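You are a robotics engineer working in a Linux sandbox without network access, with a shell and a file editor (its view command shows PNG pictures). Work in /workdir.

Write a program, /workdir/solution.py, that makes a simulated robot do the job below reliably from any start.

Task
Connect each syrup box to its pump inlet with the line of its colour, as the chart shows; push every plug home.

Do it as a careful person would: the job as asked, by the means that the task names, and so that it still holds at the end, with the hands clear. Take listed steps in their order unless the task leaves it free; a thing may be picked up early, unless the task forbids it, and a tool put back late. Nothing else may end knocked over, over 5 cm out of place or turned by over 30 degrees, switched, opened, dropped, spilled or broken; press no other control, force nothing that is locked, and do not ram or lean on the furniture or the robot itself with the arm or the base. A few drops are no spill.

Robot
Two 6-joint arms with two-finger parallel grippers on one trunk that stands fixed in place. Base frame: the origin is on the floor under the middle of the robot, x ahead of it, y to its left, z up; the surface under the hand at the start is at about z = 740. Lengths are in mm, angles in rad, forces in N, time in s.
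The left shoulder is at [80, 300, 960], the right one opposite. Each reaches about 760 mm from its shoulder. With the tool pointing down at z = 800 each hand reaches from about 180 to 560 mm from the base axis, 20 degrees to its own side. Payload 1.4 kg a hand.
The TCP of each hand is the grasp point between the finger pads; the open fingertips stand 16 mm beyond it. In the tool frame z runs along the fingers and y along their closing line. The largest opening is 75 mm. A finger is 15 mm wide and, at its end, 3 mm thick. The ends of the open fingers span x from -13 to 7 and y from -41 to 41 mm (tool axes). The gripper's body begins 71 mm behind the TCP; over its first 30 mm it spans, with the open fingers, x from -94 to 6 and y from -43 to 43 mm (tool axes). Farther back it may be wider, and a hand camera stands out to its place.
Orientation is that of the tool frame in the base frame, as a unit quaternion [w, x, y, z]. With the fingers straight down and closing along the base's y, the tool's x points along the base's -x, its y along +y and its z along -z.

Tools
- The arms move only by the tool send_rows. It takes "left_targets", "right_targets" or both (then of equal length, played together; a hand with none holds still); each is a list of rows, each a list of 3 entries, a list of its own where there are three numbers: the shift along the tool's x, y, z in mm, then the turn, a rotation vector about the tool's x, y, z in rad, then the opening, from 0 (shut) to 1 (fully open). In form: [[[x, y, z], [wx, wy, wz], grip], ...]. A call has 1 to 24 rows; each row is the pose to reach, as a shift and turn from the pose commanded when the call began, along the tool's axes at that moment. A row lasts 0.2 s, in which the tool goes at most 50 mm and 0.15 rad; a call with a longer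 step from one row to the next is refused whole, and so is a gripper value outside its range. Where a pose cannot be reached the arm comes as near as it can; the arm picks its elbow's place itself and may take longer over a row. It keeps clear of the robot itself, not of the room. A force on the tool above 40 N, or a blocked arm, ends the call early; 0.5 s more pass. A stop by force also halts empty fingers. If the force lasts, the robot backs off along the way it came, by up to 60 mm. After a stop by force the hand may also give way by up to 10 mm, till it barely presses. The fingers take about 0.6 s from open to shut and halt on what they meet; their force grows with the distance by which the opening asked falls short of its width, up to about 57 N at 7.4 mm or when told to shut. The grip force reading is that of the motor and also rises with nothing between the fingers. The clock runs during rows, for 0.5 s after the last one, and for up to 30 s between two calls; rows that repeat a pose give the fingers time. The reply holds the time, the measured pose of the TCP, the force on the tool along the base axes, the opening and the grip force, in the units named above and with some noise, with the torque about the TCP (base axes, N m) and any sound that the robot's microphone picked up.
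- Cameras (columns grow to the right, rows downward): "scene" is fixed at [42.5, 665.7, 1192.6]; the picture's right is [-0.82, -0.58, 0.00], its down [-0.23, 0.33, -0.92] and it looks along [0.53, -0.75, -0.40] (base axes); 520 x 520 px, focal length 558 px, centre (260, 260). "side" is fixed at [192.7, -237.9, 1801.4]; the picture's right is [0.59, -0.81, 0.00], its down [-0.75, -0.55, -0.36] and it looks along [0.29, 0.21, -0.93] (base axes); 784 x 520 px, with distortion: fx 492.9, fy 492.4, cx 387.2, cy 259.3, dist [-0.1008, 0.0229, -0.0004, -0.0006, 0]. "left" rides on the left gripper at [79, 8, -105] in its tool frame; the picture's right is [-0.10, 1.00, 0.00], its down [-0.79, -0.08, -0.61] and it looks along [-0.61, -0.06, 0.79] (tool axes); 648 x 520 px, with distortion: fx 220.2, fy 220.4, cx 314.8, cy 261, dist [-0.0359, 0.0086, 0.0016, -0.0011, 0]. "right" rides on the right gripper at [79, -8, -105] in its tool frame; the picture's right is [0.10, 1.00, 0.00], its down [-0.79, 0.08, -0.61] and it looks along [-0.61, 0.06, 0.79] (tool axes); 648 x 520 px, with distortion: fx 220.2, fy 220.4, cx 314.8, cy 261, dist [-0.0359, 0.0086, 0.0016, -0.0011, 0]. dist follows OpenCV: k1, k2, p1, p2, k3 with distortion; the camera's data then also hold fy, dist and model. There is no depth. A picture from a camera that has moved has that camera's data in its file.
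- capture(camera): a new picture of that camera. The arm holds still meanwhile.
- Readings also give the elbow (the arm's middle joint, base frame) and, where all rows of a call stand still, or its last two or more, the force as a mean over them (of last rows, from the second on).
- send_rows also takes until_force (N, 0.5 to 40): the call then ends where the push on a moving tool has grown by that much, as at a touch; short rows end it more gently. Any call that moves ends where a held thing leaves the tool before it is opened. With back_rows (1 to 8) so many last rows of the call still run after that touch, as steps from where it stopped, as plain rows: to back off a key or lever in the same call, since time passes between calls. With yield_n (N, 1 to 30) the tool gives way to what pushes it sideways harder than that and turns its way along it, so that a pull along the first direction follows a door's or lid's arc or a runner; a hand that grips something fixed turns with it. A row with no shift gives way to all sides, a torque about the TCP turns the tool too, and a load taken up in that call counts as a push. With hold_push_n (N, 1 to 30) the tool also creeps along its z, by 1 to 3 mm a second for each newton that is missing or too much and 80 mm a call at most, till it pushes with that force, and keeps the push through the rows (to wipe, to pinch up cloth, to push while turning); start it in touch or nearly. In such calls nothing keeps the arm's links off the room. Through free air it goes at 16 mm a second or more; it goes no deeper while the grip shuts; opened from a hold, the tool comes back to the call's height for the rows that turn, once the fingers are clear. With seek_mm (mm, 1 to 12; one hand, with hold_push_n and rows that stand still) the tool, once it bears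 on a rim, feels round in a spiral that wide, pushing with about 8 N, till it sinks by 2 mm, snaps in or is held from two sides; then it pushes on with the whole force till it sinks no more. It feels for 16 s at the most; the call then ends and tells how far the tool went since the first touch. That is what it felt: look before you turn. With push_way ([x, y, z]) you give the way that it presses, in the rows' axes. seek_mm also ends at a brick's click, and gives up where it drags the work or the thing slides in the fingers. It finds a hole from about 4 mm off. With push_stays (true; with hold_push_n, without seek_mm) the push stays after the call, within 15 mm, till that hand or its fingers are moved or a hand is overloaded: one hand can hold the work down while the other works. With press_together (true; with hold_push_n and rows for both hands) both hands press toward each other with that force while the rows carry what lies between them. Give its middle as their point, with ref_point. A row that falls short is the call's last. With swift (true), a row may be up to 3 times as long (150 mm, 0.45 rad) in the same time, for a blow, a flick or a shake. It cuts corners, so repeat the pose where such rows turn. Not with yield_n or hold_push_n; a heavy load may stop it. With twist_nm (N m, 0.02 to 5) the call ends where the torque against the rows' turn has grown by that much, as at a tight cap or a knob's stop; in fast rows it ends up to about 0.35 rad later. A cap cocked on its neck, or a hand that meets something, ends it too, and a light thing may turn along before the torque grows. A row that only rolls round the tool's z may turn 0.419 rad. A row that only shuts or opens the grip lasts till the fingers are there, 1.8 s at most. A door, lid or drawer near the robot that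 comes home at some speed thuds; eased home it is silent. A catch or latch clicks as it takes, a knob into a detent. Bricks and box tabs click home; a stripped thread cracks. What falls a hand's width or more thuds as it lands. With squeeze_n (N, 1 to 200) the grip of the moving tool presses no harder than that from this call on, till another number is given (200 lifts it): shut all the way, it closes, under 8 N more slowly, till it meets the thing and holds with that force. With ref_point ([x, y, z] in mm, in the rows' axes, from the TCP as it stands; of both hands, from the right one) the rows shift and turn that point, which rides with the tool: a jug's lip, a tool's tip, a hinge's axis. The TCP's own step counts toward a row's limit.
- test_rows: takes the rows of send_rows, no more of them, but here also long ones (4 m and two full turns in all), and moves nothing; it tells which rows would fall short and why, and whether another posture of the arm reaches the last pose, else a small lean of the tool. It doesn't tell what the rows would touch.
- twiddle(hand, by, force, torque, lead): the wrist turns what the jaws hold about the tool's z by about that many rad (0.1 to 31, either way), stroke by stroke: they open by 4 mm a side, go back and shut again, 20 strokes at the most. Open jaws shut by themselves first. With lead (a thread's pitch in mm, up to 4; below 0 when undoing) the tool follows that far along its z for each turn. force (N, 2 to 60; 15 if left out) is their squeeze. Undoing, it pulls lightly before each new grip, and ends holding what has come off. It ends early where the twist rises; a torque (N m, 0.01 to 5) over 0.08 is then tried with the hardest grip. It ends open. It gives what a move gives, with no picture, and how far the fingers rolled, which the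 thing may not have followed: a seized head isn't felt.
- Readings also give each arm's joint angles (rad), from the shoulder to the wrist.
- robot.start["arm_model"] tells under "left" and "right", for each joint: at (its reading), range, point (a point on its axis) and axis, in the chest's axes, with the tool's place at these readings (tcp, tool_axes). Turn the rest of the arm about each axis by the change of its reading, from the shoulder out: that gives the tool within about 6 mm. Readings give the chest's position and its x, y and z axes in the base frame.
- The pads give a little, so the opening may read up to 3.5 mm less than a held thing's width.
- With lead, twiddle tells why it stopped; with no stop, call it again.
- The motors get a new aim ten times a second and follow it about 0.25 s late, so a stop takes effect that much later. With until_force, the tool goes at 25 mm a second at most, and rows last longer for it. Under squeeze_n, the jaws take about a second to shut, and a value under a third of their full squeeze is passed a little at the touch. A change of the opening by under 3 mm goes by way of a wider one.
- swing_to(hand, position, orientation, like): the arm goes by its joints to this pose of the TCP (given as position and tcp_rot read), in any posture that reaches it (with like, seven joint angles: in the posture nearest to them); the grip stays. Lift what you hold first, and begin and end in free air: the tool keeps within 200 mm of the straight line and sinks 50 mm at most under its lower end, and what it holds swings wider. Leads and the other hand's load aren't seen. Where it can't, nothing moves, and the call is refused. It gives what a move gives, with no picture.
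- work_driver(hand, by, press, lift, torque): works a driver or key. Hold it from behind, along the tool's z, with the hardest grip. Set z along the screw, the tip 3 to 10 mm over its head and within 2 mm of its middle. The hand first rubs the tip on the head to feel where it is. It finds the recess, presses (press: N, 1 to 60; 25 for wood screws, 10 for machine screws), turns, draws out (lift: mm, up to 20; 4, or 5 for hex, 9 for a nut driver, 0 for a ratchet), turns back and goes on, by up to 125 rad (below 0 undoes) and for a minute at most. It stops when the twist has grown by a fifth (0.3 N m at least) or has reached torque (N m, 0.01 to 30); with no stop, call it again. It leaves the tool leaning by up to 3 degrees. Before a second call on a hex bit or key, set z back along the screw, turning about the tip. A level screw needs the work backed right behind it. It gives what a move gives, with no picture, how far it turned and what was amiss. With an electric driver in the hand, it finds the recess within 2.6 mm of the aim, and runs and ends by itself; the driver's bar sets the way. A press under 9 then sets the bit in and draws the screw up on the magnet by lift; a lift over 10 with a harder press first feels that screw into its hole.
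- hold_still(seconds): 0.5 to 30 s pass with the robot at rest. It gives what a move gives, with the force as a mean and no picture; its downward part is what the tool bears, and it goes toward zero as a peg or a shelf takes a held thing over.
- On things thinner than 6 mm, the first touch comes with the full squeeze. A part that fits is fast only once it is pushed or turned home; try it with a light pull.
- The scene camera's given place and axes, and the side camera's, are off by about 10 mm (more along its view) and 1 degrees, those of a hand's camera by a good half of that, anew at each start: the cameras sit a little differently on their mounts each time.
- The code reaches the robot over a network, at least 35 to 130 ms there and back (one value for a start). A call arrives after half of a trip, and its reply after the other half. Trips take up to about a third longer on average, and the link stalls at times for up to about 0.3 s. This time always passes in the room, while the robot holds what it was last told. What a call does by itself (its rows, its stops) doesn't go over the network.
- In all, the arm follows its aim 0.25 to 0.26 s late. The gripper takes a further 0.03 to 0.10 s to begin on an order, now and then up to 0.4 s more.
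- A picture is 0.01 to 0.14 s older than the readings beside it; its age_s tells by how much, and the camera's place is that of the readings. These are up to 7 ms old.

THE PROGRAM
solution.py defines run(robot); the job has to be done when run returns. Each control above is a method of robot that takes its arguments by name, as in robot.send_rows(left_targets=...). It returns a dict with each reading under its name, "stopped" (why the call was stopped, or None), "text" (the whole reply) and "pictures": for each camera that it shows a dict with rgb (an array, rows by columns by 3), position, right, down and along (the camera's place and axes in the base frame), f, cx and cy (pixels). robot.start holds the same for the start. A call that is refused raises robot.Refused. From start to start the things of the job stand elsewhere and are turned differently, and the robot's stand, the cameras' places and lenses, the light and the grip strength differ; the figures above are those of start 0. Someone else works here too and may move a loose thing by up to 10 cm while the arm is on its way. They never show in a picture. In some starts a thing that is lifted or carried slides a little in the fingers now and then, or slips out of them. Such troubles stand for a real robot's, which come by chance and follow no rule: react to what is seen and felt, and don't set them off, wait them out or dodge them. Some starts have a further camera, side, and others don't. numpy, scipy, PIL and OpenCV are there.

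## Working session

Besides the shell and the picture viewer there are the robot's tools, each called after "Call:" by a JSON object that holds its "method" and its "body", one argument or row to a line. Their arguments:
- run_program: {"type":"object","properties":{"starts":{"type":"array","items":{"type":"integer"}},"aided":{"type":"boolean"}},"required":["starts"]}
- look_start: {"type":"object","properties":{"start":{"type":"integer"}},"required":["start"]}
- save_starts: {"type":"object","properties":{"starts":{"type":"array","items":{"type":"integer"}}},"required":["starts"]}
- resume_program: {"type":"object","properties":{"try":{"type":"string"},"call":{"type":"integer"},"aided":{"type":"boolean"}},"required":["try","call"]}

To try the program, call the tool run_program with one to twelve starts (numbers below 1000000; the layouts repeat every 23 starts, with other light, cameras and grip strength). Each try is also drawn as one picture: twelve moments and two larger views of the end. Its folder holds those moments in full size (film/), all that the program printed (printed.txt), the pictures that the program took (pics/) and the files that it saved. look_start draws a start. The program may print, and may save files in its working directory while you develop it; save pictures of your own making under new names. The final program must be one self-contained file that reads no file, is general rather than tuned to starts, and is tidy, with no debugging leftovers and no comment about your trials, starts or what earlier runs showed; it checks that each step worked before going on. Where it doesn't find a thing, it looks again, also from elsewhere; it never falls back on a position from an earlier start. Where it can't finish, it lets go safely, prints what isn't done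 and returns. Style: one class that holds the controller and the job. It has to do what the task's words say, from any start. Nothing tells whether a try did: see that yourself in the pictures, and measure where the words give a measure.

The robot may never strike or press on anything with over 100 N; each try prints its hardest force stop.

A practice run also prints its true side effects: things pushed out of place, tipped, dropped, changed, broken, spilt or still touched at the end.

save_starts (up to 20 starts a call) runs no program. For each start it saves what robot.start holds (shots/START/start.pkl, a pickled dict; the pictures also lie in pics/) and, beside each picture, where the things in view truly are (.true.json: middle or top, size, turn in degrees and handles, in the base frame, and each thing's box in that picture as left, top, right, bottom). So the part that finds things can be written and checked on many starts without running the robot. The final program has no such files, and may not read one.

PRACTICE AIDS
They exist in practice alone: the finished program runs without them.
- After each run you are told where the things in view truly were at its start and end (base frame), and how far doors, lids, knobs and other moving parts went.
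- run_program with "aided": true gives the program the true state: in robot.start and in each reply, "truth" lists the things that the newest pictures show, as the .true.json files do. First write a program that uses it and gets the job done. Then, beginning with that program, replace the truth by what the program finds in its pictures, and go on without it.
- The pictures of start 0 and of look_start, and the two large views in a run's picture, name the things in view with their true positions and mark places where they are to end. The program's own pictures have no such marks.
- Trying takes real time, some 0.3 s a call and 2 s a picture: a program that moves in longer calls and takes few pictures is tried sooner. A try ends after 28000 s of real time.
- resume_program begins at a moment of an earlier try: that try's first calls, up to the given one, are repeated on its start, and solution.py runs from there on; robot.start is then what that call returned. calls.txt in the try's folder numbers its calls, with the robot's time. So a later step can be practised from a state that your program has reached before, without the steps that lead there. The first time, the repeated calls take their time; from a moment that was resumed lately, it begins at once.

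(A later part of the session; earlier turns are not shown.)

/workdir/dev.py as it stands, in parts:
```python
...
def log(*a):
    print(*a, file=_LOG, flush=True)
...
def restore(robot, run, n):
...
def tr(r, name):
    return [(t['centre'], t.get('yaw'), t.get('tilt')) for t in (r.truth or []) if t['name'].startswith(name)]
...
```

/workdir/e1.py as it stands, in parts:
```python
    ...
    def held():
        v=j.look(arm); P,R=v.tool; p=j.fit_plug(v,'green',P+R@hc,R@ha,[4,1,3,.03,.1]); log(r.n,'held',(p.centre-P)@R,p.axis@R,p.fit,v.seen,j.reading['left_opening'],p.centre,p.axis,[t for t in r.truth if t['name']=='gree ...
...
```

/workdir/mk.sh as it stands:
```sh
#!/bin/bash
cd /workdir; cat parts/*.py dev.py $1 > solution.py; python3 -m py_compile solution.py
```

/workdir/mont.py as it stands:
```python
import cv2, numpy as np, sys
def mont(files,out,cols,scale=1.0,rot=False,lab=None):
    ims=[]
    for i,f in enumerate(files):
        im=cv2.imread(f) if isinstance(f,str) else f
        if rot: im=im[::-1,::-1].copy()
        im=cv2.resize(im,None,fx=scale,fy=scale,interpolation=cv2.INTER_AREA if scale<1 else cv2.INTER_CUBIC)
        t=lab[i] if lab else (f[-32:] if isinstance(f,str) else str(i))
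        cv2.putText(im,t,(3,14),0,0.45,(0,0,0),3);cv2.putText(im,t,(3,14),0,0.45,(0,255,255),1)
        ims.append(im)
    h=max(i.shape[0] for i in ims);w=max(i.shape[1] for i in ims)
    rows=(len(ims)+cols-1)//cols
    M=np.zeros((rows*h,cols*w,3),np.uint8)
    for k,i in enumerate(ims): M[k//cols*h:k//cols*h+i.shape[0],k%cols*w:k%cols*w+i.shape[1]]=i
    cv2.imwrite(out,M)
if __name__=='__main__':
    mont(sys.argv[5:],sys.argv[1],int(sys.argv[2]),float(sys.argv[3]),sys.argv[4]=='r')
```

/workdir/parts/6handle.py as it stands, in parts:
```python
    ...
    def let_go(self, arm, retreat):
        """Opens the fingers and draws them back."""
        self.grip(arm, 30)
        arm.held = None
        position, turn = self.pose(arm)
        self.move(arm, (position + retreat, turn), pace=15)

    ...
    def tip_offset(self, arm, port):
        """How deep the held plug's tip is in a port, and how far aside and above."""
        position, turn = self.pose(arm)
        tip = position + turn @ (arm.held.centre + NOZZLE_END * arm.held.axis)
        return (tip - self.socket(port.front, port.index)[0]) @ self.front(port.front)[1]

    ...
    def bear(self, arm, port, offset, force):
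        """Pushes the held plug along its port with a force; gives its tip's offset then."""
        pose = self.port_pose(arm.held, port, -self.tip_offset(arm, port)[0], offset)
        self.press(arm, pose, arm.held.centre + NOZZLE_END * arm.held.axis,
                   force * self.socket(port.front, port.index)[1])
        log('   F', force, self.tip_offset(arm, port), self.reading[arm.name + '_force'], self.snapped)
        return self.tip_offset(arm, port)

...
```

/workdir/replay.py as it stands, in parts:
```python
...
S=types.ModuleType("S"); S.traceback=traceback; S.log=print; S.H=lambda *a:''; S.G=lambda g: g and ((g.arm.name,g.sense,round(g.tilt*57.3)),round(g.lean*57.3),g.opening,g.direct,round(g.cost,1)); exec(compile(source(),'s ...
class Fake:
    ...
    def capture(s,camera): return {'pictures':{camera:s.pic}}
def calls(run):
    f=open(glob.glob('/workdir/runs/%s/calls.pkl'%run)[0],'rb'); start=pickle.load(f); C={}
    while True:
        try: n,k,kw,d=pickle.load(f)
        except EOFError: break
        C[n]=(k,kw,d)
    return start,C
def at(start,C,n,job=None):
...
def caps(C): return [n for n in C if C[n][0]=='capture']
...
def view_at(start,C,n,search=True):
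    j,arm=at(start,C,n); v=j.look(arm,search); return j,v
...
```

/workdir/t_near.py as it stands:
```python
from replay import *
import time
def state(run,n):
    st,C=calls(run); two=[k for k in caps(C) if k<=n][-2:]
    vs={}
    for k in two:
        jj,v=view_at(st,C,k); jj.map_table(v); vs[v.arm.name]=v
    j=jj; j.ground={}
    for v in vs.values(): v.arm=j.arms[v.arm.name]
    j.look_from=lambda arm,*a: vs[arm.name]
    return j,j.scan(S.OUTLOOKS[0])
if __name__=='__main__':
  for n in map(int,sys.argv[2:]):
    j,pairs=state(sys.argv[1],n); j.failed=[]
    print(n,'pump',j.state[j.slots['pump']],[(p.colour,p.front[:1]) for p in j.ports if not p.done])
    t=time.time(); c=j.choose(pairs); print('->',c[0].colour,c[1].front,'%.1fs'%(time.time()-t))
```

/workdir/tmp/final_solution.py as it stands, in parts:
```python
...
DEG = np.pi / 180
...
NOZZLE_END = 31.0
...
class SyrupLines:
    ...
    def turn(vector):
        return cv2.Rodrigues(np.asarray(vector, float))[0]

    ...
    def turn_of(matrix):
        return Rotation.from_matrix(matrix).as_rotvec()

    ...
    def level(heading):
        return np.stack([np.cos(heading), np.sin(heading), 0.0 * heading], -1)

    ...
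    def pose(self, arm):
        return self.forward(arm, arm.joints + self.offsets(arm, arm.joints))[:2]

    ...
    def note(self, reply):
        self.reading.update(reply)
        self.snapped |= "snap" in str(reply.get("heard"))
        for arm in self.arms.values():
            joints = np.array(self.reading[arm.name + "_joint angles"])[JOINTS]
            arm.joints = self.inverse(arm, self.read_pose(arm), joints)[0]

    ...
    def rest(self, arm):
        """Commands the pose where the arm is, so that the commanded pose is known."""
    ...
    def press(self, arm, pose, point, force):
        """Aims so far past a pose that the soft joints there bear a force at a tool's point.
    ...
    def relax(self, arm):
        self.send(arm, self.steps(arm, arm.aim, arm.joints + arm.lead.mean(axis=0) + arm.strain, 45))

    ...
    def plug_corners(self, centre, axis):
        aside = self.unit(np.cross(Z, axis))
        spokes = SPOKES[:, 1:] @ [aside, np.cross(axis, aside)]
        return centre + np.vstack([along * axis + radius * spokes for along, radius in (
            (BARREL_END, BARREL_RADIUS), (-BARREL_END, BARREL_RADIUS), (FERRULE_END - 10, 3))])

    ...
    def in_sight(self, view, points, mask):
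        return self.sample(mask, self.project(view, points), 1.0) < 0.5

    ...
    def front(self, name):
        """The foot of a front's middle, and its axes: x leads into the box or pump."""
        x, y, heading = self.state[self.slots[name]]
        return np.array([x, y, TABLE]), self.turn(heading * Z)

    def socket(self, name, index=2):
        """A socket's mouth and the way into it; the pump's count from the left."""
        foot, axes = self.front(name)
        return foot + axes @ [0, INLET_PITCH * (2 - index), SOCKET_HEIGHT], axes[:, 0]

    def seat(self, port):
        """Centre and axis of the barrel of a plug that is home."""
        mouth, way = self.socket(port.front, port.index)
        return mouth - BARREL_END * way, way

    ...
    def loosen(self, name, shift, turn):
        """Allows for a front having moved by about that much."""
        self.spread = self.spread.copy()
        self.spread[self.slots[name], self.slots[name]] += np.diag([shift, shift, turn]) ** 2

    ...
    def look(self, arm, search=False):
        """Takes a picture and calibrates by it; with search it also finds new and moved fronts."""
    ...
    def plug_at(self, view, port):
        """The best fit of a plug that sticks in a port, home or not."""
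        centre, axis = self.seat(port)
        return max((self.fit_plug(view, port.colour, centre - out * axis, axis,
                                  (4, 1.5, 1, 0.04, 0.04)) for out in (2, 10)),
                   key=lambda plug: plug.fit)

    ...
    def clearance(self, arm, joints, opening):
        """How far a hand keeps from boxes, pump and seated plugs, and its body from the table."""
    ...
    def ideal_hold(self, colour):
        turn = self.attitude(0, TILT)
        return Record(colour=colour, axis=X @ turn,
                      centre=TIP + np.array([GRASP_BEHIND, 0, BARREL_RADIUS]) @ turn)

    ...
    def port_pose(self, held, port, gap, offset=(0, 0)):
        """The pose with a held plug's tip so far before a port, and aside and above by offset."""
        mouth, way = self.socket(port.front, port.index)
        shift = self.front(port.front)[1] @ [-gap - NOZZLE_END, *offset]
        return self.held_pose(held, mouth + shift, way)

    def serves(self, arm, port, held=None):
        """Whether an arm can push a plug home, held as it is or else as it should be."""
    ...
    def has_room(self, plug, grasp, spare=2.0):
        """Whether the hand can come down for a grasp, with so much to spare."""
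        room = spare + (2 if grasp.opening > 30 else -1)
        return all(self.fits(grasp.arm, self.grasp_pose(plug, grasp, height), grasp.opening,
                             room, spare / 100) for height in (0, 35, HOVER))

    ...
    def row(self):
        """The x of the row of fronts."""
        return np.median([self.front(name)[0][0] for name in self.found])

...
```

View /workdir/runs/020_start68/film.png

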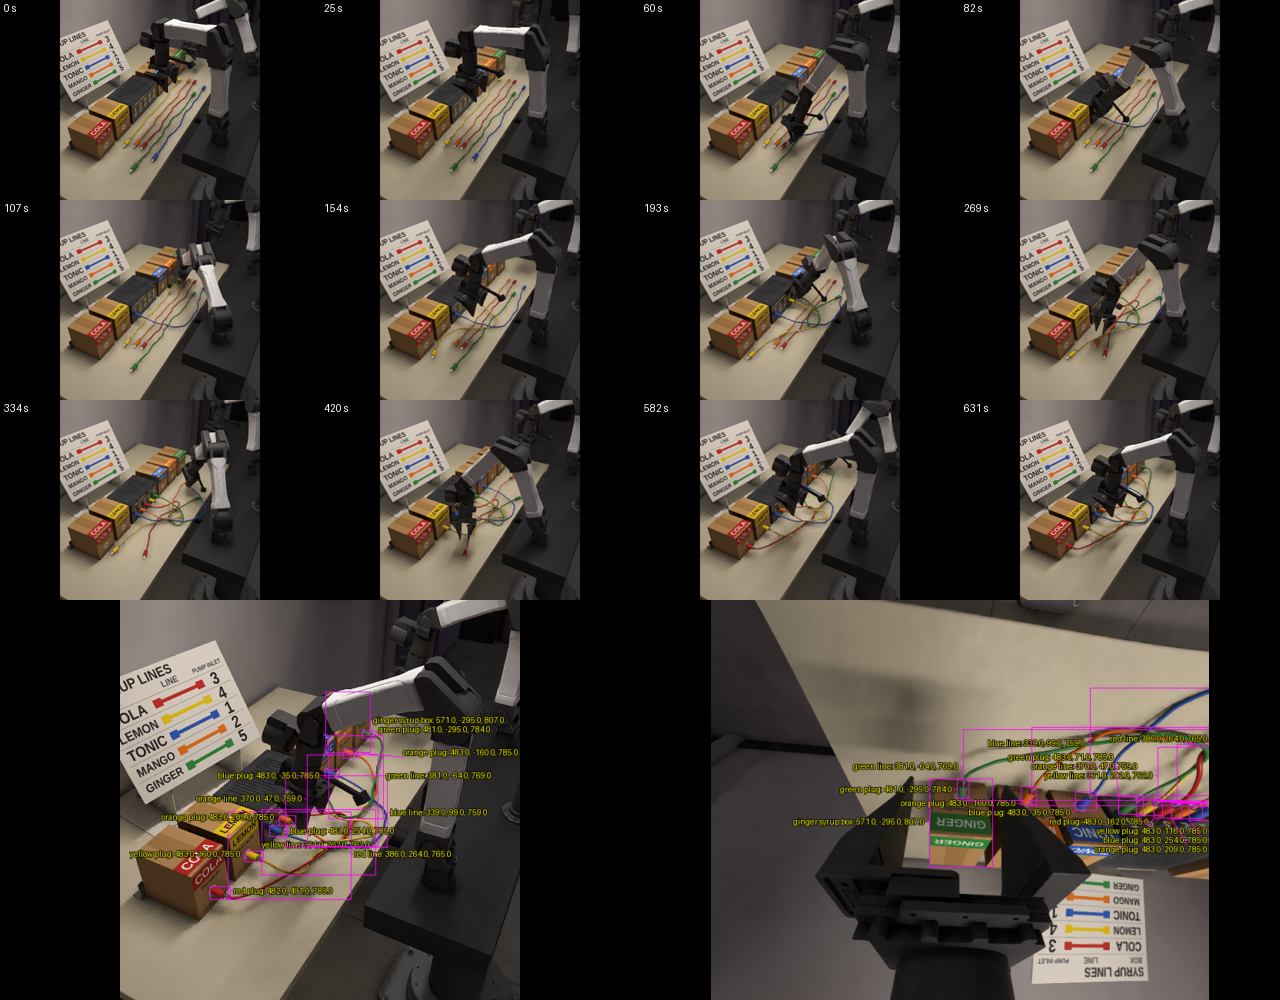

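```bash
cd /workdir && cat > t_end.py <<'EOF'
from replay import *
S.log=lambda *a:None
for run in sorted(sum((glob.glob('runs/'+p) for p in sys.argv[1:]),[])):
    st,C=calls(run[5:]); o={}
    for k in caps(C)[-2:]:
        j,v=view_at(st,C,k)
        for p in j.ports:
            c,w=j.seat(p)
            if p.front in v.seen and np.linalg.norm(c-v.eye)<520 and j.in_sight(v,j.plug_corners(c,w),v.hand).all():
                pl=j.plug_at(v,p)
                if pl.fit>.4: o.setdefault(p.colour[0]+('P' if p.front=='pump' else 'B'),[]).append(((pl.centre-c)@j.front(p.front)[1])[0])
    print(run[5:].ljust(13),' '.join('%s %s'%(k,'/'.join('%.1f'%x for x in o[k])) for k in sorted(o,key=lambda k:k[::-1])))
EOF
python3 t_end.py '020*' '019*'; grep -l push_home runs/0*/log.txt
```

```text
019_start29   bB 0.0 oB -1.2 rB 0.7 yB 0.4 bP -1.0 gP -0.6/-1.0 oP 1.2 rP -0.4/0.3 yP -0.3/0.3
019_start30   bB -0.9/0.4 gB -0.9 rB 0.8 yB 0.3 bP -0.8 gP 0.3 rP 0.0 yP 0.2
019_start31   gB 0.7 oB -0.9 rB 0.7 bP -0.7 gP -0.5 oP 0.4/0.5 rP -0.3/-0.2 yP -0.3
019_start32   oB -0.8 rB 0.3 bP 0.1 gP 0.8/1.0 oP -0.0/0.7 rP -1.0/-0.9 yP -0.2/-0.1
019_start35   oB -0.3 rB -0.1 bP -0.7/1.6 gP 0.0 oP -0.5/0.7 rP -1.4/0.1 yP -0.1
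019_start37   gB 1.9 oB -0.2 rB 0.4 yB -0.5 bP -1.6/1.6 gP 0.0 oP 0.3/0.6 rP -0.9/-1.3 yP 0.3
019_start38   bB 0.6 gB 0.8 yB -0.0 gP -1.2/0.6 oP 0.2 rP -0.2 yP 0.2/-0.7
019_start39   bB 0.8 gB 0.5 rB 0.9 yB -0.4 gP -1.0/-0.0 oP 1.0 rP -0.3 yP -0.7
019_start42   oB -0.5 rB 0.9 bP -1.3 gP -0.9 oP 0.8/0.9 rP 0.1/-0.8 yP -0.5/0.0
019_start43   bB -0.5 gB -1.1 yB -0.2 gP -0.4/0.5 oP 1.8 rP 0.9 yP -0.4/-0.4
019_start44   bB -0.9 oB -2.0 yB -1.5 gP -1.8/1.3 oP 0.7 rP -0.8 yP -0.3/-0.2
019_start64   bB 0.1/1.2 gB 0.0 gP -1.1/-0.0 yP -0.7
020_start110  gB 1.1 oB -0.6 rB -0.8 bP -1.6 gP -1.2 oP 1.1/1.0 rP -0.2/-0.3 yP -1.4/-0.3
020_start51   gB 0.0 oB -0.8 rB -0.6 bP 0.5 gP -0.4 oP 1.3 rP -1.4/-0.4 yP -0.5/-0.4
020_start57   gB 1.7 oB -1.0 rB -0.1 bP 0.8 gP -0.9 oP 0.8/0.9 rP 0.3/0.0 yP -0.3/-0.0
020_start58   oB -0.1 rB 0.9 yB -0.6 bP -0.5/1.4 gP -0.6 oP 1.5/0.8 rP -1.3/-1.6 yP -1.0/-0.5
020_start59   gB 1.8 oB -0.4 rB -0.9 bP 1.1 gP -0.1 oP 1.6/0.5 rP -0.2/-0.2 yP 0.4/0.6
020_start60   gB 1.4 oB -0.7 rB 0.3 bP 1.9/-1.1 gP -0.9 oP 0.8/0.3 rP -0.9/-0.6 yP -0.0
020_start63   bB 0.9 gB 0.8 yB -0.2 gP -0.2 oP 1.6 rP -0.3 yP -0.5
020_start68   bB -0.6/0.1 gB 0.0 rB 1.2 yB 0.6 bP -0.5 gP -0.3 rP -1.1 yP -0.2
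020_start69   gB 1.1 oB -0.8 rB -0.4 bP 1.8/0.2 gP -2.0 oP 0.9/0.9 rP -0.7/-1.2 yP 0.5
020_start72   bB -0.5 gB -0.5 oB -0.9 rB -0.7 bP 1.6/1.3 gP -0.4 oP 0.7/0.6 rP 0.3/-0.1 yP -0.0
020_start73   oB -1.0 rB -0.7 bP -0.6 gP 1.2 oP 0.3/0.5 rP -1.7/0.2 yP -1.0/0.1
020_start87   gB 1.3 oB -0.4 rB 0.6 bP 0.5 gP -0.5 oP 0.8/1.3 rP -0.3/-0.2 yP -0.7/0.2
runs/015_start1/log.txt
runs/015_start10/log.txt
runs/015_start14/log.txt
runs/015_start15/log.txt
runs/015_start2/log.txt
runs/015_start5/log.txt
runs/015_start6/log.txt
runs/015_start7/log.txt
runs/015_start8/log.txt
runs/015_start9/log.txt
runs/016_start11/log.txt
runs/016_start12/log.txt
runs/016_start13/log.txt
runs/016_start17/log.txt
runs/016_start18/log.txt
runs/016_start20/log.txt
runs/016_start21/log.txt
runs/016_start22/log.txt
runs/016_start23/log.txt
runs/016_start26/log.txt
runs/016_start27/log.txt
runs/016_start33/log.txt
runs/018_start49/log.txt
runs/018_start56/log.txt
runs/019_start39/log.txt
runs/020_start68/log.txt
runs/020_start72/log.txt
```

```bash
cd /workdir && cat > t_tr.py <<'EOF'
from replay import *
import collections
N={'red':'cola','yellow':'lemon','blue':'tonic','orange':'mango','green':'ginger'}
H=collections.Counter()
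for run in sorted(glob.glob('runs/01[2-5]*')):
    try: st,C=calls(run[5:])
    except Exception as e: continue
    cs=[k for k in caps(C) if C[k][2].get('truth')]
    if not cs: continue
    seen={}
    for k in cs:
        T=C[k][2]['truth']; job=pickle.loads(C[k][2]['job'])
        for p in job['ports']:
            nm='syrup pump' if p.front=='pump' else N[p.colour]
            b=[t for t in T if t['name'].startswith(nm)]
            if not b: continue
            b=b[0]; a=np.radians(b['yaw']+90); w=np.array([np.cos(a),np.sin(a),0])
            for t in T:
                if t['name'].startswith(p.colour+' plug'):
                    d=np.subtract(t['centre'],b['centre'])
                    if -98<d@w<-80 and abs(np.cross(w,d)[2]-46*(2-p.index))<5 and abs(t['centre'][2]-785)<4:
                        x=(p.done,round(d@w),t['centre'][2],t.get('tilt'))
                        L=seen.setdefault((p.colour,p.front),[])
                        if x not in L: L.append(x)
    for k,v in seen.items():
        if v[-1][0]: H[v[-1][1:]]+=1
        if any(x[1]!=-88 or not x[0] for x in v): print(run[5:],k,v)
print(H)
EOF
python3 t_tr.py | cut -c1-220 | tail -50; grep -n -i "snap\|plug" runs/020_start68/calls.txt | tail -3 | cut -c1-200;  python3 replay.py 020_start68 413 435
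```

```text
013_start0 ('yellow', 'pump') [(True, -88, 785.0, 91), (True, -88, 785.0, 90), (True, -87, 785.0, 90)]
013_start0 ('green', 'pump') [(True, -87, 785.0, 90)]
013_start4 ('blue', 'pump') [(True, -87, 785.0, 90), (True, -88, 785.0, 90)]
015_start1 ('blue', 'pump') [(True, -87, 784.0, 91), (True, -87, 785.0, 91), (True, -88, 785.0, 90), (True, -88, 785.0, 91)]
015_start1 ('orange', 'pump') [(True, -87, 785.0, 90), (True, -88, 785.0, 90)]
015_start1 ('green', 'pump') [(True, -89, 785.0, 91), (True, -88, 785.0, 91), (True, -88, 785.0, 90)]
015_start1 ('green', 'green') [(True, -89, 785.0, 90)]
015_start1 ('red', 'pump') [(False, -94, 784.0, 91), (False, -93, 784.0, 92)]
015_start10 ('yellow', 'pump') [(False, -95, 784.0, 91), (True, -88, 784.0, 91), (True, -88, 785.0, 91)]
015_start10 ('orange', 'orange') [(True, -89, 785.0, 91)]
015_start10 ('red', 'red') [(False, -92, 785.0, 90)]
015_start14 ('green', 'pump') [(False, -92, 785.0, 89)]
015_start15 ('blue', 'blue') [(False, -97, 783.0, 93)]
015_start15 ('green', 'pump') [(True, -89, 785.0, 91)]
015_start15 ('orange', 'pump') [(True, -89, 785.0, 90)]
015_start15 ('yellow', 'pump') [(True, -89, 784.0, 91), (True, -89, 785.0, 91)]
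015_start15 ('yellow', 'yellow') [(False, -92, 785.0, 89), (True, -89, 785.0, 90)]
015_start15 ('red', 'pump') [(True, -89, 785.0, 91)]
015_start16 ('blue', 'pump') [(True, -88, 785.0, 91), (True, -89, 785.0, 91), (True, -89, 785.0, 90)]
015_start16 ('yellow', 'yellow') [(True, -89, 786.0, 89), (True, -89, 785.0, 89), (True, -89, 785.0, 90)]
015_start16 ('orange', 'pump') [(True, -89, 785.0, 90)]
015_start16 ('green', 'green') [(True, -90, 785.0, 90)]
015_start19 ('blue', 'pump') [(True, -88, 785.0, 91), (True, -87, 785.0, 91), (True, -87, 785.0, 90), (True, -88, 785.0, 90)]
015_start19 ('orange', 'pump') [(True, -87, 785.0, 90), (True, -88, 785.0, 90)]
015_start19 ('green', 'pump') [(True, -89, 785.0, 90)]
015_start19 ('yellow', 'pump') [(True, -89, 785.0, 89)]
015_start2 ('blue', 'pump') [(True, -88, 785.0, 91), (True, -89, 785.0, 91), (True, -89, 785.0, 90)]
015_start2 ('orange', 'pump') [(True, -88, 785.0, 91), (True, -89, 785.0, 91), (True, -89, 785.0, 90)]
015_start2 ('yellow', 'pump') [(False, -94, 785.0, 90), (True, -88, 785.0, 91), (True, -88, 784.0, 91), (True, -88, 785.0, 90)]
015_start2 ('yellow', 'yellow') [(True, -88, 785.0, 91), (True, -89, 785.0, 90)]
015_start5 ('blue', 'pump') [(True, -87, 785.0, 90), (True, -88, 785.0, 90)]
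015_start5 ('red', 'red') [(False, -95, 784.0, 93), (False, -92, 784.0, 91), (True, -88, 784.0, 91)]
015_start6 ('blue', 'pump') [(True, -87, 785.0, 90), (True, -88, 785.0, 90)]
015_start6 ('green', 'green') [(True, -89, 785.0, 91)]
015_start6 ('red', 'pump') [(False, -94, 784.0, 92), (False, -93, 785.0, 90)]
015_start6 ('orange', 'orange') [(True, -89, 784.0, 92)]
015_start7 ('yellow', 'yellow') [(False, -93, 785.0, 91), (True, -88, 785.0, 91)]
015_start8 ('blue', 'pump') [(True, -87, 785.0, 90), (True, -88, 785.0, 90)]
015_start8 ('green', 'pump') [(True, -89, 784.0, 91), (True, -89, 785.0, 91)]
015_start8 ('blue', 'blue') [(False, -92, 785.0, 90)]
015_start8 ('yellow', 'pump') [(True, -89, 785.0, 90)]
015_start9 ('blue', 'pump') [(True, -88, 785.0, 90), (True, -89, 785.0, 90)]
015_start9 ('orange', 'orange') [(False, -93, 785.0, 90), (False, -90, 785.0, 90), (True, -89, 785.0, 89)]
Counter({(-88, 785.0, 90): 52, (-88, 785.0, 91): 21, (-89, 785.0, 90): 12, (-89, 785.0, 91): 6, (-87, 785.0, 90): 2, (-89, 785.0, 89): 2, (-88, 784.0, 91): 2, (-90, 785.0, 90): 1, (-89, 784.0, 92): 1, (-88, 785.0, 89): 1
```

View /workdir/tmp/a.jpg

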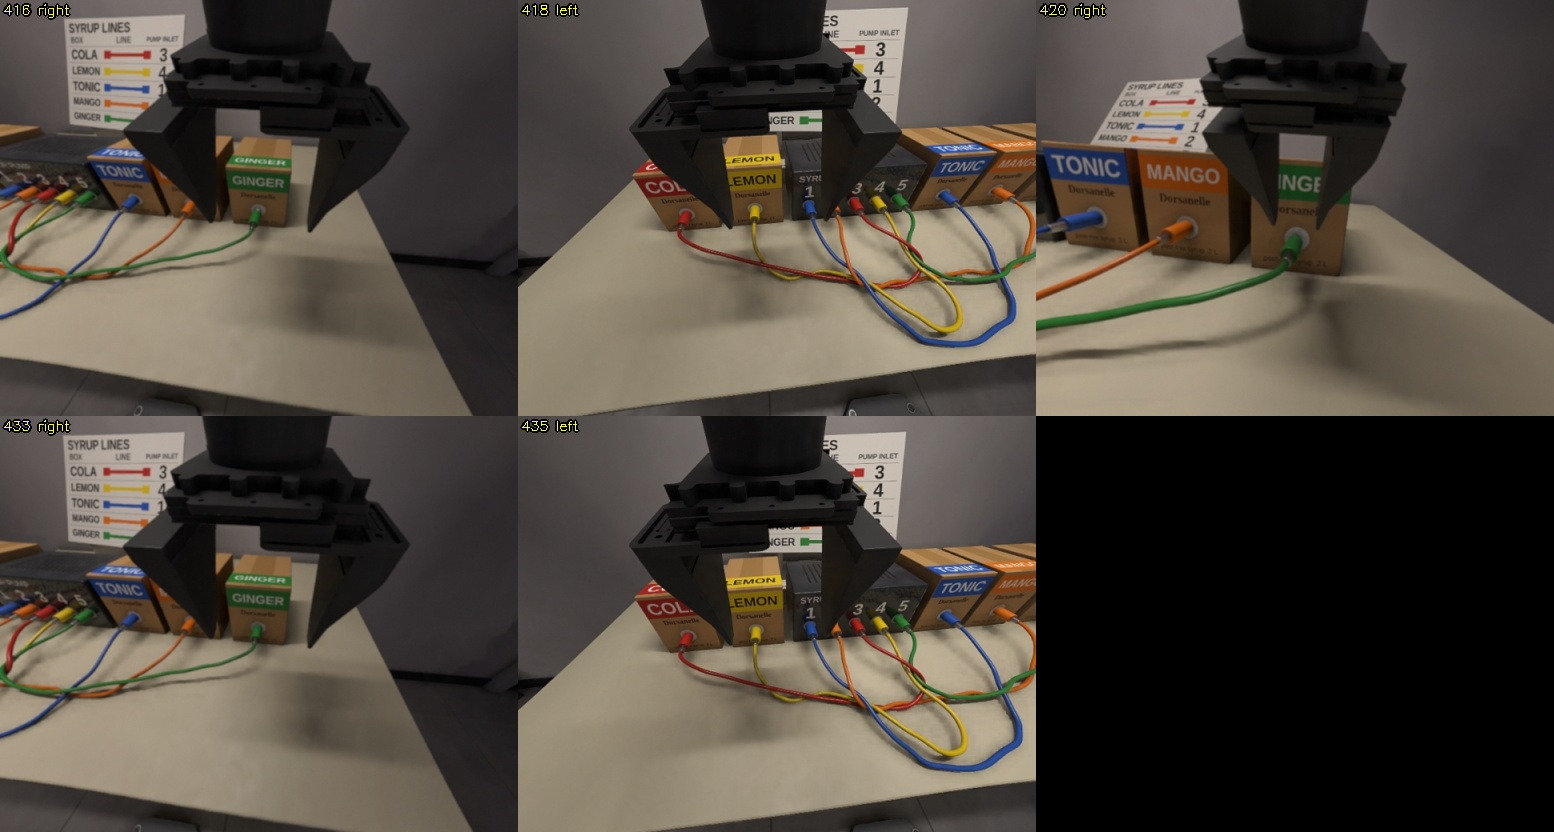

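```bash
cd /workdir && sed -n 420,432p runs/020_start68/calls.txt | cut -c1-150; cat > e13.py <<'EOF'
def run(robot):
    r,j=restore(robot,'020_start68',420)
    port=[p for p in j.ports if p.colour=='green' and p.front=='green'][0]
    arm=j.arms['right']
    try:
        j.note(robot.start); arm.opening=0; arm.held=j.ideal_hold('green'); j.rest(arm)
        def T():
            r.capture(camera='right'); r.capture(camera='scene'); log('TRUTH',tr(r,'green plug'),tr(r,'ginger'))
        T()
        for f in (10,14,18,18,22):
            j.bear(arm,port,j.tip_offset(arm,port)[1:],f); j.relax(arm); T()
        for f in (-3,-6,-10):
            j.bear(arm,port,j.tip_offset(arm,port)[1:],f); j.relax(arm); T()
        j.let_go(arm,30*Z-12*X); T()
    except Exception: log(traceback.format_exc())
EOF
./mk.sh e13.py
```

```text
420 612.1 s capture
421 615.2 s send_rows
422 616.3 s send_rows
423 617.1 s send_rows
424 617.8 s send_rows
425 618.6 s send_rows
426 620.4 s send_rows
427 621.2 s swing_to
428 622.0 s send_rows
429 623.5 s send_rows
430 625.3 s send_rows
431 627.7 s send_rows
432 629.2 s send_rows
```

Call:
{"method": "resume_program", "body": {
  "try": "020_start68",
  "call": 427,
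  "aided": true
}}

```text
start 68: the program ran to its end; ended at 650 s after 46 calls; force stops 4, the hardest at 42 N; side effects: none; picture: runs/021_start68/film.png
truly, at the start (base frame, mm): red line middle [367.0, 85.0, 744.0]; red plug middle [368.0, 387.0, 749.0], turned 179.0 degrees; red plug middle [368.0, -217.0, 749.0], turned 1.0 degrees; yellow line middle [455.0, 106.0, 744.0]; yellow plug middle [447.0, 409.0, 749.0], turned 2.0 degrees; yellow plug middle [461.0, -195.0, 749.0], turned -179.0 degrees; blue line middle [293.0, 120.0, 744.0]; blue plug middle [291.0, 422.0, 749.0], turned 8.0 degrees; blue plug middle [295.0, -182.0, 749.0], turned 3.0 degrees; orange line middle [406.0, 89.0, 744.0]; orange plug middle [404.0, 391.0, 749.0], turned 1.0 degrees; orange plug middle [406.0, -213.0, 749.0], turned 180.0 degrees; green line middle [332.0, 208.0, 744.0]; green plug middle [341.0, 510.0, 749.0], turned 178.0 degrees; green plug middle [323.0, -93.0, 749.0], turned -1.0 degrees; ginger syrup box middle [567.0, -295.0, 807.0], turned -91.0 degrees
truly, at the end (base frame, mm): red line middle [386.0, 264.0, 765.0]; red plug middle [482.0, 491.0, 785.0], turned -89.0 degrees; red plug middle [483.0, 162.0, 785.0], turned 90.0 degrees; yellow line middle [361.0, 202.0, 762.0]; yellow plug middle [483.0, 360.0, 785.0], turned 91.0 degrees; yellow plug middle [483.0, 116.0, 785.0], turned 93.0 degrees; blue line middle [339.0, 99.0, 759.0]; blue plug middle [483.0, 254.0, 785.0], turned -26.0 degrees; blue plug middle [483.0, -35.0, 785.0], turned -94.0 degrees; orange line middle [370.0, 47.0, 759.0]; orange plug middle [483.0, 209.0, 785.0], turned 89.0 degrees; orange plug middle [483.0, -160.0, 785.0], turned -91.0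 degrees; green line middle [380.0, -65.0, 769.0]; green plug middle [483.0, 71.0, 785.0], turned 89.0 degrees; green plug middle [479.0, -296.0, 784.0], turned 87.0 degrees; ginger syrup box middle [570.0, -296.0, 807.0], turned -90.0 degrees
```

```bash
cd /workdir && cut -c1-220 runs/021_start68/log.txt
```

```text
TRUTH [([483.0, 71.0, 785.0], 89.0, 90), ([482.0, -295.0, 784.0], 86.0, 92)] [([571.0, -296.0, 807.0], -90.0, 0)]
   F 10 [22.63 -0.15 -0.82] [-15.7, 0.0, 0.0] False
TRUTH [([483.0, 71.0, 785.0], 89.0, 90), ([482.0, -295.0, 784.0], 86.0, 91)] [([571.0, -296.0, 807.0], -90.0, 0)]
   F 14 [23.56 -0.35  0.29] [-16.9, 0.7, -1.5] False
TRUTH [([483.0, 71.0, 785.0], 89.0, 90), ([482.0, -295.0, 784.0], 86.0, 91)] [([571.0, -296.0, 807.0], -90.0, 0)]
   hard 432 [-33.4, -1.5, 5.6] [-36.33, -1.58, 4.73] [ 4.68 -0.27  2.41] [-0.45 -0.93 -0.03]
   F 18 [20.24  0.31 -2.72] [-7.1, 0.2, 4.9] False
TRUTH [([483.0, 71.0, 785.0], 89.0, 90), ([481.0, -296.0, 784.0], 87.0, 91)] [([571.0, -296.0, 807.0], -90.0, 0)]
#437 STOPPED stopped in row 7 (right hand): the force on the tool passed its limit at 40 N (the readings are from after the stop); the commanded pose is now the measured one
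   hard 439 [-1.8, 0.5, 1.6] [-38.92, -1.08, 4.97] [-0.29  0.1   0.44] [-0.38  0.27  0.1 ]
   F 18 [19.52  1.04 -2.6 ] [-1.7, -0.8, 3.0] False
TRUTH [([483.0, 71.0, 785.0], 89.0, 90), ([481.0, -296.0, 785.0], 88.0, 91)] [([571.0, -296.0, 807.0], -90.0, 0)]
#444 STOPPED stopped in row 5 (right hand): the force on the tool passed its limit at 40 N (the readings are from after the stop); the commanded pose is now the measured one
   hard 446 [-3.1, 0.0, 1.8] [-38.92, -1.08, 4.97] [-0.88 -0.38  0.42] [-0.38  0.78  0.09]
   F 22 [18.64  0.84 -2.83] [-2.5, -0.2, 2.3] False
TRUTH [([483.0, 71.0, 785.0], 89.0, 90), ([480.0, -296.0, 785.0], 89.0, 91)] [([571.0, -296.0, 807.0], -90.0, 0)]
   F -3 [18.14  0.47 -2.39] [5.4, 1.4, -0.6] False
TRUTH [([483.0, 71.0, 785.0], 89.0, 90), ([480.0, -296.0, 784.0], 87.0, 91)] [([571.0, -296.0, 807.0], -90.0, 0)]
   F -6 [17.13  0.97 -3.28] [6.8, 1.2, -0.7] False
TRUTH [([483.0, 71.0, 785.0], 89.0, 90), ([480.0, -296.0, 784.0], 87.0, 91)] [([571.0, -296.0, 807.0], -90.0, 0)]
   F -10 [13.82  0.78 -4.87] [12.1, -0.6, -0.1] False
TRUTH [([483.0, 71.0, 785.0], 89.0, 90), ([479.0, -296.0, 784.0], 87.0, 92)] [([570.0, -296.0, 807.0], -90.0, 0)]
TRUTH [([483.0, 71.0, 785.0], 89.0, 90), ([479.0, -296.0, 784.0], 87.0, 92)] [([570.0, -296.0, 807.0], -90.0, 0)]
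```

```bash
cd /workdir && cat > e13.py <<'EOF'
def run(robot):
    r,j=restore(robot,'020_start68',420)
    port=[p for p in j.ports if p.colour=='green' and p.front=='green'][0]
    arm=j.arms['right']
    try:
        j.note(robot.start); arm.opening=0; arm.held=j.ideal_hold('green'); j.rest(arm)
        def T():
            r.capture(camera='right'); log('TRUTH',r.n,tr(r,'green plug'),tr(r,'ginger'),j.tip_offset(arm,port), j.reading['right_force'])
        j.relax(arm); T()
        off=j.tip_offset(arm,port)[1:]
        for f,back in ((8,0),(16.9,0),(16.9,0),(16.9,2),(16.9,4),(16.9,6)):
            P,R=j.port_pose(arm.held,port,-j.tip_offset(arm,port)[0],off)
            R2=j.turn(-back*DEG*Y)@R; P2=P+(R-R2)@arm.held.centre
            j.press(arm,(P2,R2),arm.held.centre+NOZZLE_END*arm.held.axis,f*j.socket(port.front)[1])
            log(f,back); T()
        j.relax(arm); T()
        j.let_go(arm,30*Z-12*X); r.capture(camera='right'); log(tr(r,'green plug'))
    except Exception: log(traceback.format_exc())
EOF
./mk.sh e13.py
```

```text
(no output)
```

Call:
{"method": "resume_program", "body": {
  "try": "020_start68",
  "call": 427,
  "aided": true
}}

```text
start 68: the program ran to its end; ended at 645 s after 30 calls; force stops 0; side effects: none; picture: runs/022_start68/film.png
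truly, at the start (base frame, mm): red line middle [367.0, 85.0, 744.0]; red plug middle [368.0, 387.0, 749.0], turned 179.0 degrees; red plug middle [368.0, -217.0, 749.0], turned 1.0 degrees; yellow line middle [455.0, 106.0, 744.0]; yellow plug middle [447.0, 409.0, 749.0], turned 2.0 degrees; yellow plug middle [461.0, -195.0, 749.0], turned -179.0 degrees; blue line middle [293.0, 120.0, 744.0]; blue plug middle [291.0, 422.0, 749.0], turned 8.0 degrees; blue plug middle [295.0, -182.0, 749.0], turned 3.0 degrees; orange line middle [406.0, 89.0, 744.0]; orange plug middle [404.0, 391.0, 749.0], turned 1.0 degrees; orange plug middle [406.0, -213.0, 749.0], turned 180.0 degrees; green line middle [332.0, 208.0, 744.0]; green plug middle [341.0, 510.0, 749.0], turned 178.0 degrees; green plug middle [323.0, -93.0, 749.0], turned -1.0 degrees; ginger syrup box middle [567.0, -295.0, 807.0], turned -91.0 degrees
truly, at the end (base frame, mm): red line middle [386.0, 264.0, 765.0]; red plug middle [482.0, 491.0, 785.0], turned -89.0 degrees; red plug middle [483.0, 162.0, 785.0], turned 90.0 degrees; yellow line middle [361.0, 202.0, 762.0]; yellow plug middle [483.0, 360.0, 785.0], turned 91.0 degrees; yellow plug middle [483.0, 116.0, 785.0], turned 93.0 degrees; blue line middle [339.0, 99.0, 759.0]; blue plug middle [483.0, 254.0, 785.0], turned -26.0 degrees; blue plug middle [483.0, -35.0, 785.0], turned -94.0 degrees; orange line middle [370.0, 47.0, 759.0]; orange plug middle [483.0, 209.0, 785.0], turned 89.0 degrees; orange plug middle [483.0, -160.0, 785.0], turned -91.0 degrees; green line middle [382.0, -64.0, 769.0]; green plug middle [483.0, 71.0, 785.0], turned 89.0 degrees; green plug middle [482.0, -295.0, 784.0], turned 86.0 degrees; ginger syrup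 box middle [571.0, -296.0, 807.0], turned -90.0 degrees
```

```bash
cd /workdir && cut -c1-220 runs/022_start68/log.txt; cat > t_load.py <<'EOF'
from replay import *
S.log=lambda *a:None
st,C=calls(sys.argv[1])
for k in caps(C):
    j,arm=at(st,C,k)
    if not arm.held: continue
    P0,R0=j.pose(arm)
    j.spread=j.spread.copy(); i=np.arange(arm.slot.start,arm.slot.start+6); j.spread[i,i]+=.03**2
    v=j.look(arm,True); P,R=j.pose(arm); h=arm.held; arm.held=None
    print(k,v.seen,P-P0,j.turn_of(R@R0.T)*57.3,'tilt',np.degrees(np.arctan2(R[0,2],-R[2,2])).round(1),'clear',j.clearance(arm,arm.joints,16.5).round(1),'TIP',(P+R@S.TIP-j.socket('green')[0]))
EOF
python3 t_load.py 022_start68; python3 replay.py 022_start68 420 470
```

```text
TRUTH 423 [([483.0, 71.0, 785.0], 89.0, 90), ([482.0, -295.0, 784.0], 86.0, 92)] [([571.0, -296.0, 807.0], -90.0, 0)] [20.47  1.05 -2.91] [-6.0, -0.5, 4.1]
8 0
TRUTH 425 [([483.0, 71.0, 785.0], 89.0, 90), ([482.0, -295.0, 784.0], 86.0, 92)] [([571.0, -296.0, 807.0], -90.0, 0)] [22.02 -0.05 -1.31] [-13.2, -0.4, 0.1]
#426 STOPPED stopped in row 3 (right hand): the arm was blocked (hand on something outside); the commanded pose is now the measured one
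16.9 0
TRUTH 429 [([483.0, 71.0, 785.0], 89.0, 90), ([482.0, -296.0, 784.0], 86.0, 91)] [([571.0, -296.0, 807.0], -90.0, 0)] [20.17  0.78 -2.7 ] [-2.9, 0.0, 1.9]
#430 STOPPED stopped in row 4 (right hand): the arm was blocked (hand on something outside); the commanded pose is now the measured one
16.9 0
TRUTH 433 [([483.0, 71.0, 785.0], 89.0, 90), ([482.0, -296.0, 784.0], 87.0, 91)] [([571.0, -296.0, 807.0], -90.0, 0)] [20.07  0.81 -2.39] [-2.4, -0.1, 2.3]
#434 STOPPED stopped in row 4 (right hand): the arm was blocked (hand on something outside); the commanded pose is now the measured one
16.9 2
TRUTH 437 [([483.0, 71.0, 785.0], 89.0, 90), ([482.0, -296.0, 784.0], 86.0, 92)] [([571.0, -296.0, 807.0], -90.0, 0)] [20.59  0.91 -2.41] [-2.0, -0.2, 1.6]
#438 STOPPED stopped in row 5 (right hand): the arm was blocked; the commanded pose is now the measured one
16.9 4
TRUTH 441 [([483.0, 71.0, 785.0], 89.0, 90), ([483.0, -296.0, 784.0], 84.0, 93)] [([571.0, -296.0, 807.0], -90.0, 0)] [20.98  0.8  -2.24] [-0.6, 0.4, 1.4]
#442 STOPPED stopped in row 5 (right hand): the arm was blocked; the commanded pose is now the measured one
16.9 6
TRUTH 445 [([483.0, 71.0, 785.0], 89.0, 90), ([483.0, -296.0, 783.0], 81.0, 94)] [([571.0, -296.0, 807.0], -90.0, 0)] [21.16  0.72 -1.38] [-1.8, 0.2, 2.9]
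TRUTH 447 [([483.0, 71.0, 785.0], 89.0, 90), ([483.0, -296.0, 783.0], 81.0, 94)] [([571.0, -296.0, 807.0], -90.0, 0)] [21.36  1.02 -1.48] [-1.5, 0.6, 2.0]
[([483.0, 71.0, 785.0], 89.0, 90), ([482.0, -295.0, 784.0], 86.0, 91)]
423 {'orange', 'green', 'blue'} [ 0.11 -0.11  0.92] [-0.11 -0.02  0.2 ] tilt 40.1 clear 2.3 TIP [-23.     0.35 -11.05]
425 {'orange', 'green', 'blue'} [-1.39  0.94 -0.43] [-0.11  0.33  0.22] tilt 40.1 clear 2.4 TIP [-23.67   0.11 -11.11]
429 {'orange', 'green', 'blue'} [0.43 0.15 0.65] [-0.18 -0.01  0.18] tilt 40.1 clear 2.2 TIP [-23.12  -0.05 -11.11]
433 {'orange', 'green', 'blue'} [0.51 0.16 0.39] [-0.25 -0.01  0.07] tilt 40.1 clear 2.2 TIP [-22.74  -0.04 -11.06]
437 {'orange', 'green', 'blue'} [0.35 0.03 0.54] [-0.24  0.08  0.11] tilt 40.2 clear 2.3 TIP [-22.86  -0.18 -11.1 ]
441 {'orange', 'green', 'blue'} [1.   0.07 0.59] [-0.17 -0.01  0.25] tilt 41.7 clear 2.3 TIP [-20.86   0.1  -11.86]
445 {'orange', 'green', 'blue'} [0.62 0.01 0.31] [-0.16 -0.02  0.18] tilt 43.4 clear 4.4 TIP [-20.53  -0.08 -12.49]
447 {'orange', 'blue'} [ 0.76 -0.16  0.54] [-0.18  0.    0.23] tilt 43.4 clear 2.7 TIP [-18.26   0.87 -12.37]
```

View /workdir/tmp/a.jpg

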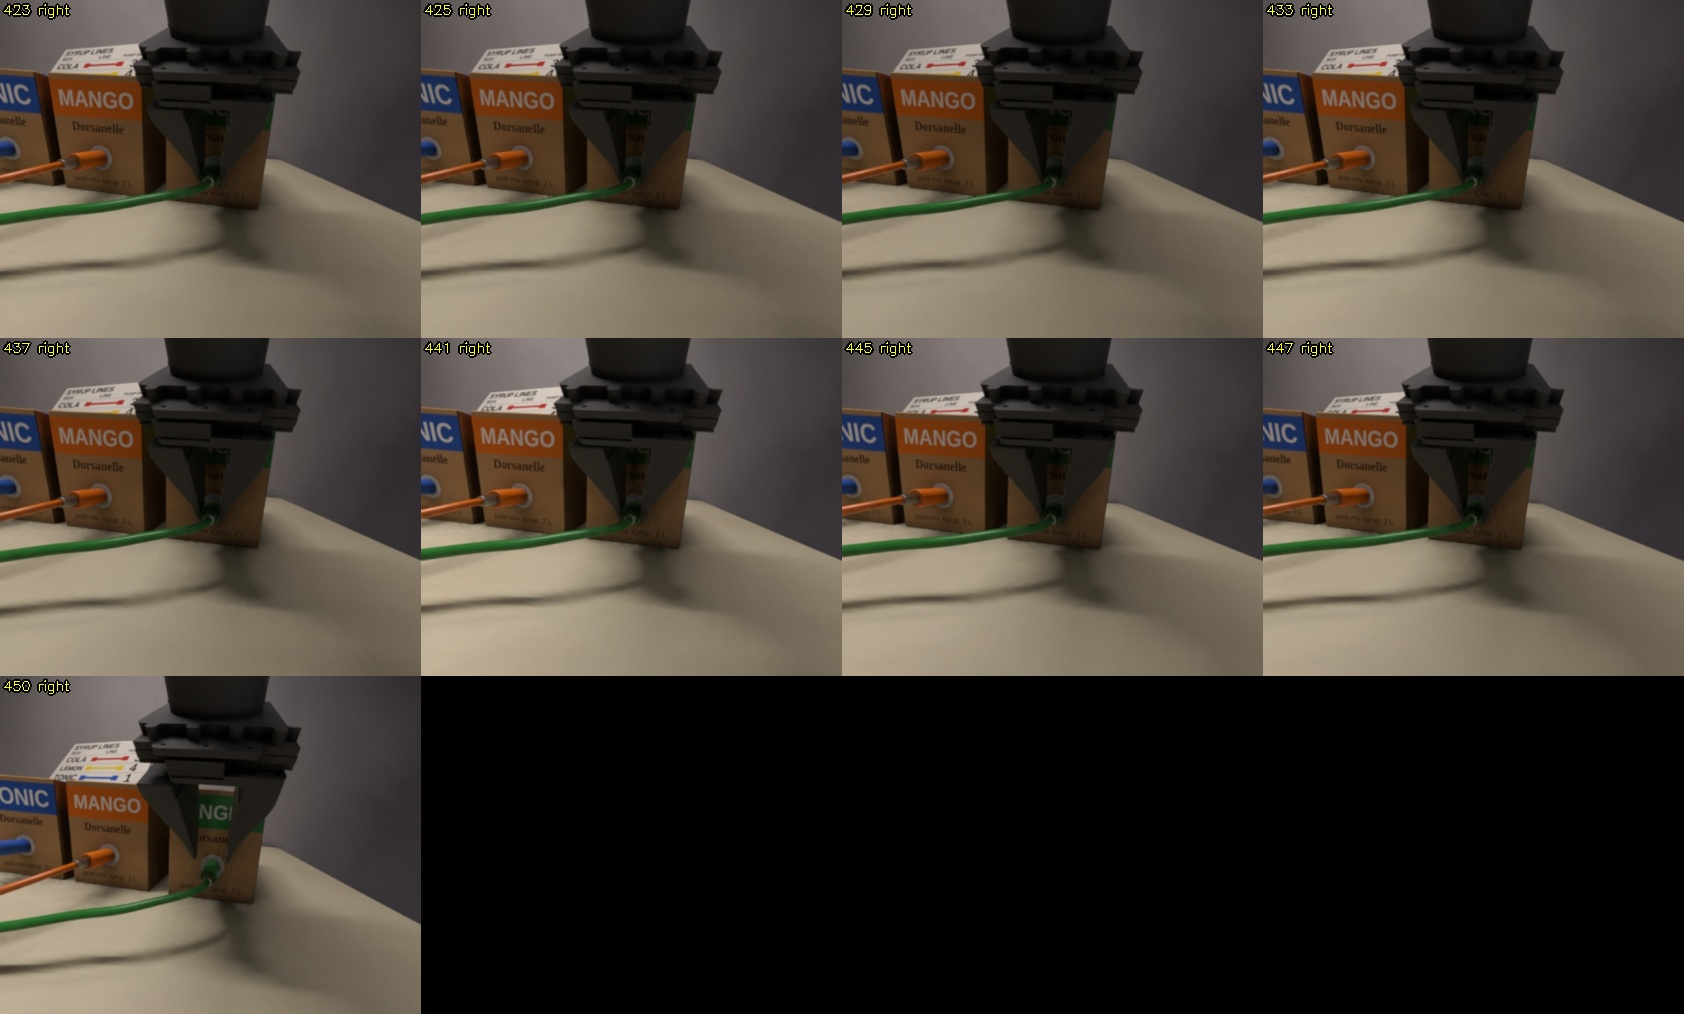

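```bash
cd /workdir && cat > t_tipd.py <<'EOF'
from replay import *
import re
from scipy.spatial.transform import Rotation
S.log=lambda *a:None
D={'pump':[],'box':[]}
for run in sorted(sum((glob.glob('runs/'+p) for p in sys.argv[1:]),[])):
    st,C=calls(run[5:]); cs=caps(C)
    for l in open(run+'/log.txt'):
        t=l.split()
        if t and t[0]=='HANDLE': col,fr=t[3:5]
        if t and t[0]=='DONE':
            n=int(t[1]); k=max(c for c in cs if c<n); j,arm=at(st,C,k); j.loosen(fr,.5,.005); j.look(arm)
            j.note(dict(C[n-1][2])); P,R=j.pose(arm)
            p=[p for p in j.ports if p.colour==col and p.front==fr][0]; m,w=j.socket(fr,p.index)
            if fr!='pump' and abs(m[0]-j.front('pump')[0][0])>4: continue
            D['pump' if fr=='pump' else 'box'].append(((m-P-R@S.TIP)@w,np.degrees(np.arctan2(R[:,2]@w,-R[2,2]))))
for k,v in D.items(): print(k,len(v)); print(np.percentile(v,[0,3,10,25,50,75,90,97,100],axis=0).T)
EOF
python3 t_tipd.py '020*' '019*'; cat > t_tilt.py <<'EOF'
from t_near import *
S.log=lambda *a:None
import re
for run in ['020_start68','020_start69','020_start63','020_start58','020_start72','020_start73']:
    n=int(re.search(r'HANDLE (\d+)',open('runs/'+run+'/log.txt').read())[1]); j,pairs=state(run,n)
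    for T in (40,42,43,45):
        S.TILT=T*S.DEG
        sv=''.join(str(sum(j.serves(a,p)*k for k,a in zip((1,2),j.arms.values()))) for p in j.ports)
        cnt=0
        for arm in j.arms.values():
            for out in range(50,240,30):
                for y in range(-100,500,60):
                    for h in range(-120,121,20):
                        pl=S.Record(centre=np.array([j.row()-out,arm.side*y,749.]),axis=j.level(h*S.DEG)); g=S.Record(arm=arm,sense=1,tilt=S.TILT,lean=0.,skew=0.,opening=33)
                        cnt+=j.has_room(pl,g)
        print(run,T,sv,cnt)
    S.TILT=40*S.DEG
EOF
python3 t_tilt.py
```

```text
pump 119
[[19.56 21.35 22.48 23.59 24.72 25.91 27.15 28.67 30.59]
 [38.13 39.12 39.82 40.21 40.69 41.19 41.83 42.88 43.56]]
box 43
[[15.52 19.68 21.13 23.61 25.06 27.05 29.35 30.56 30.94]
 [38.89 39.11 39.3  40.05 40.76 41.36 42.26 42.75 45.35]]
020_start68 40 1113312123 935
020_start68 42 1113312123 928
020_start68 43 1313312123 923
020_start68 45 1313312123 902
020_start69 40 1313232322 1115
020_start69 42 1313232323 1102
020_start69 43 1313232323 1109
020_start69 45 1313232323 1105
020_start63 40 1313312123 1123
020_start63 42 1313312123 1112
020_start63 43 1313312123 1103
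020_start63 45 1313312123 1096
020_start58 40 1313232323 936
020_start58 42 1313232323 929
020_start58 43 1313232323 918
020_start58 45 1313232323 904
020_start72 40 1313232322 1120
020_start72 42 1313232322 1104
020_start72 43 1313232322 1096
020_start72 45 1313232322 1083
020_start73 40 1313232323 893
020_start73 42 1313232323 887
020_start73 43 1313232323 893
020_start73 45 1313232323 880
```

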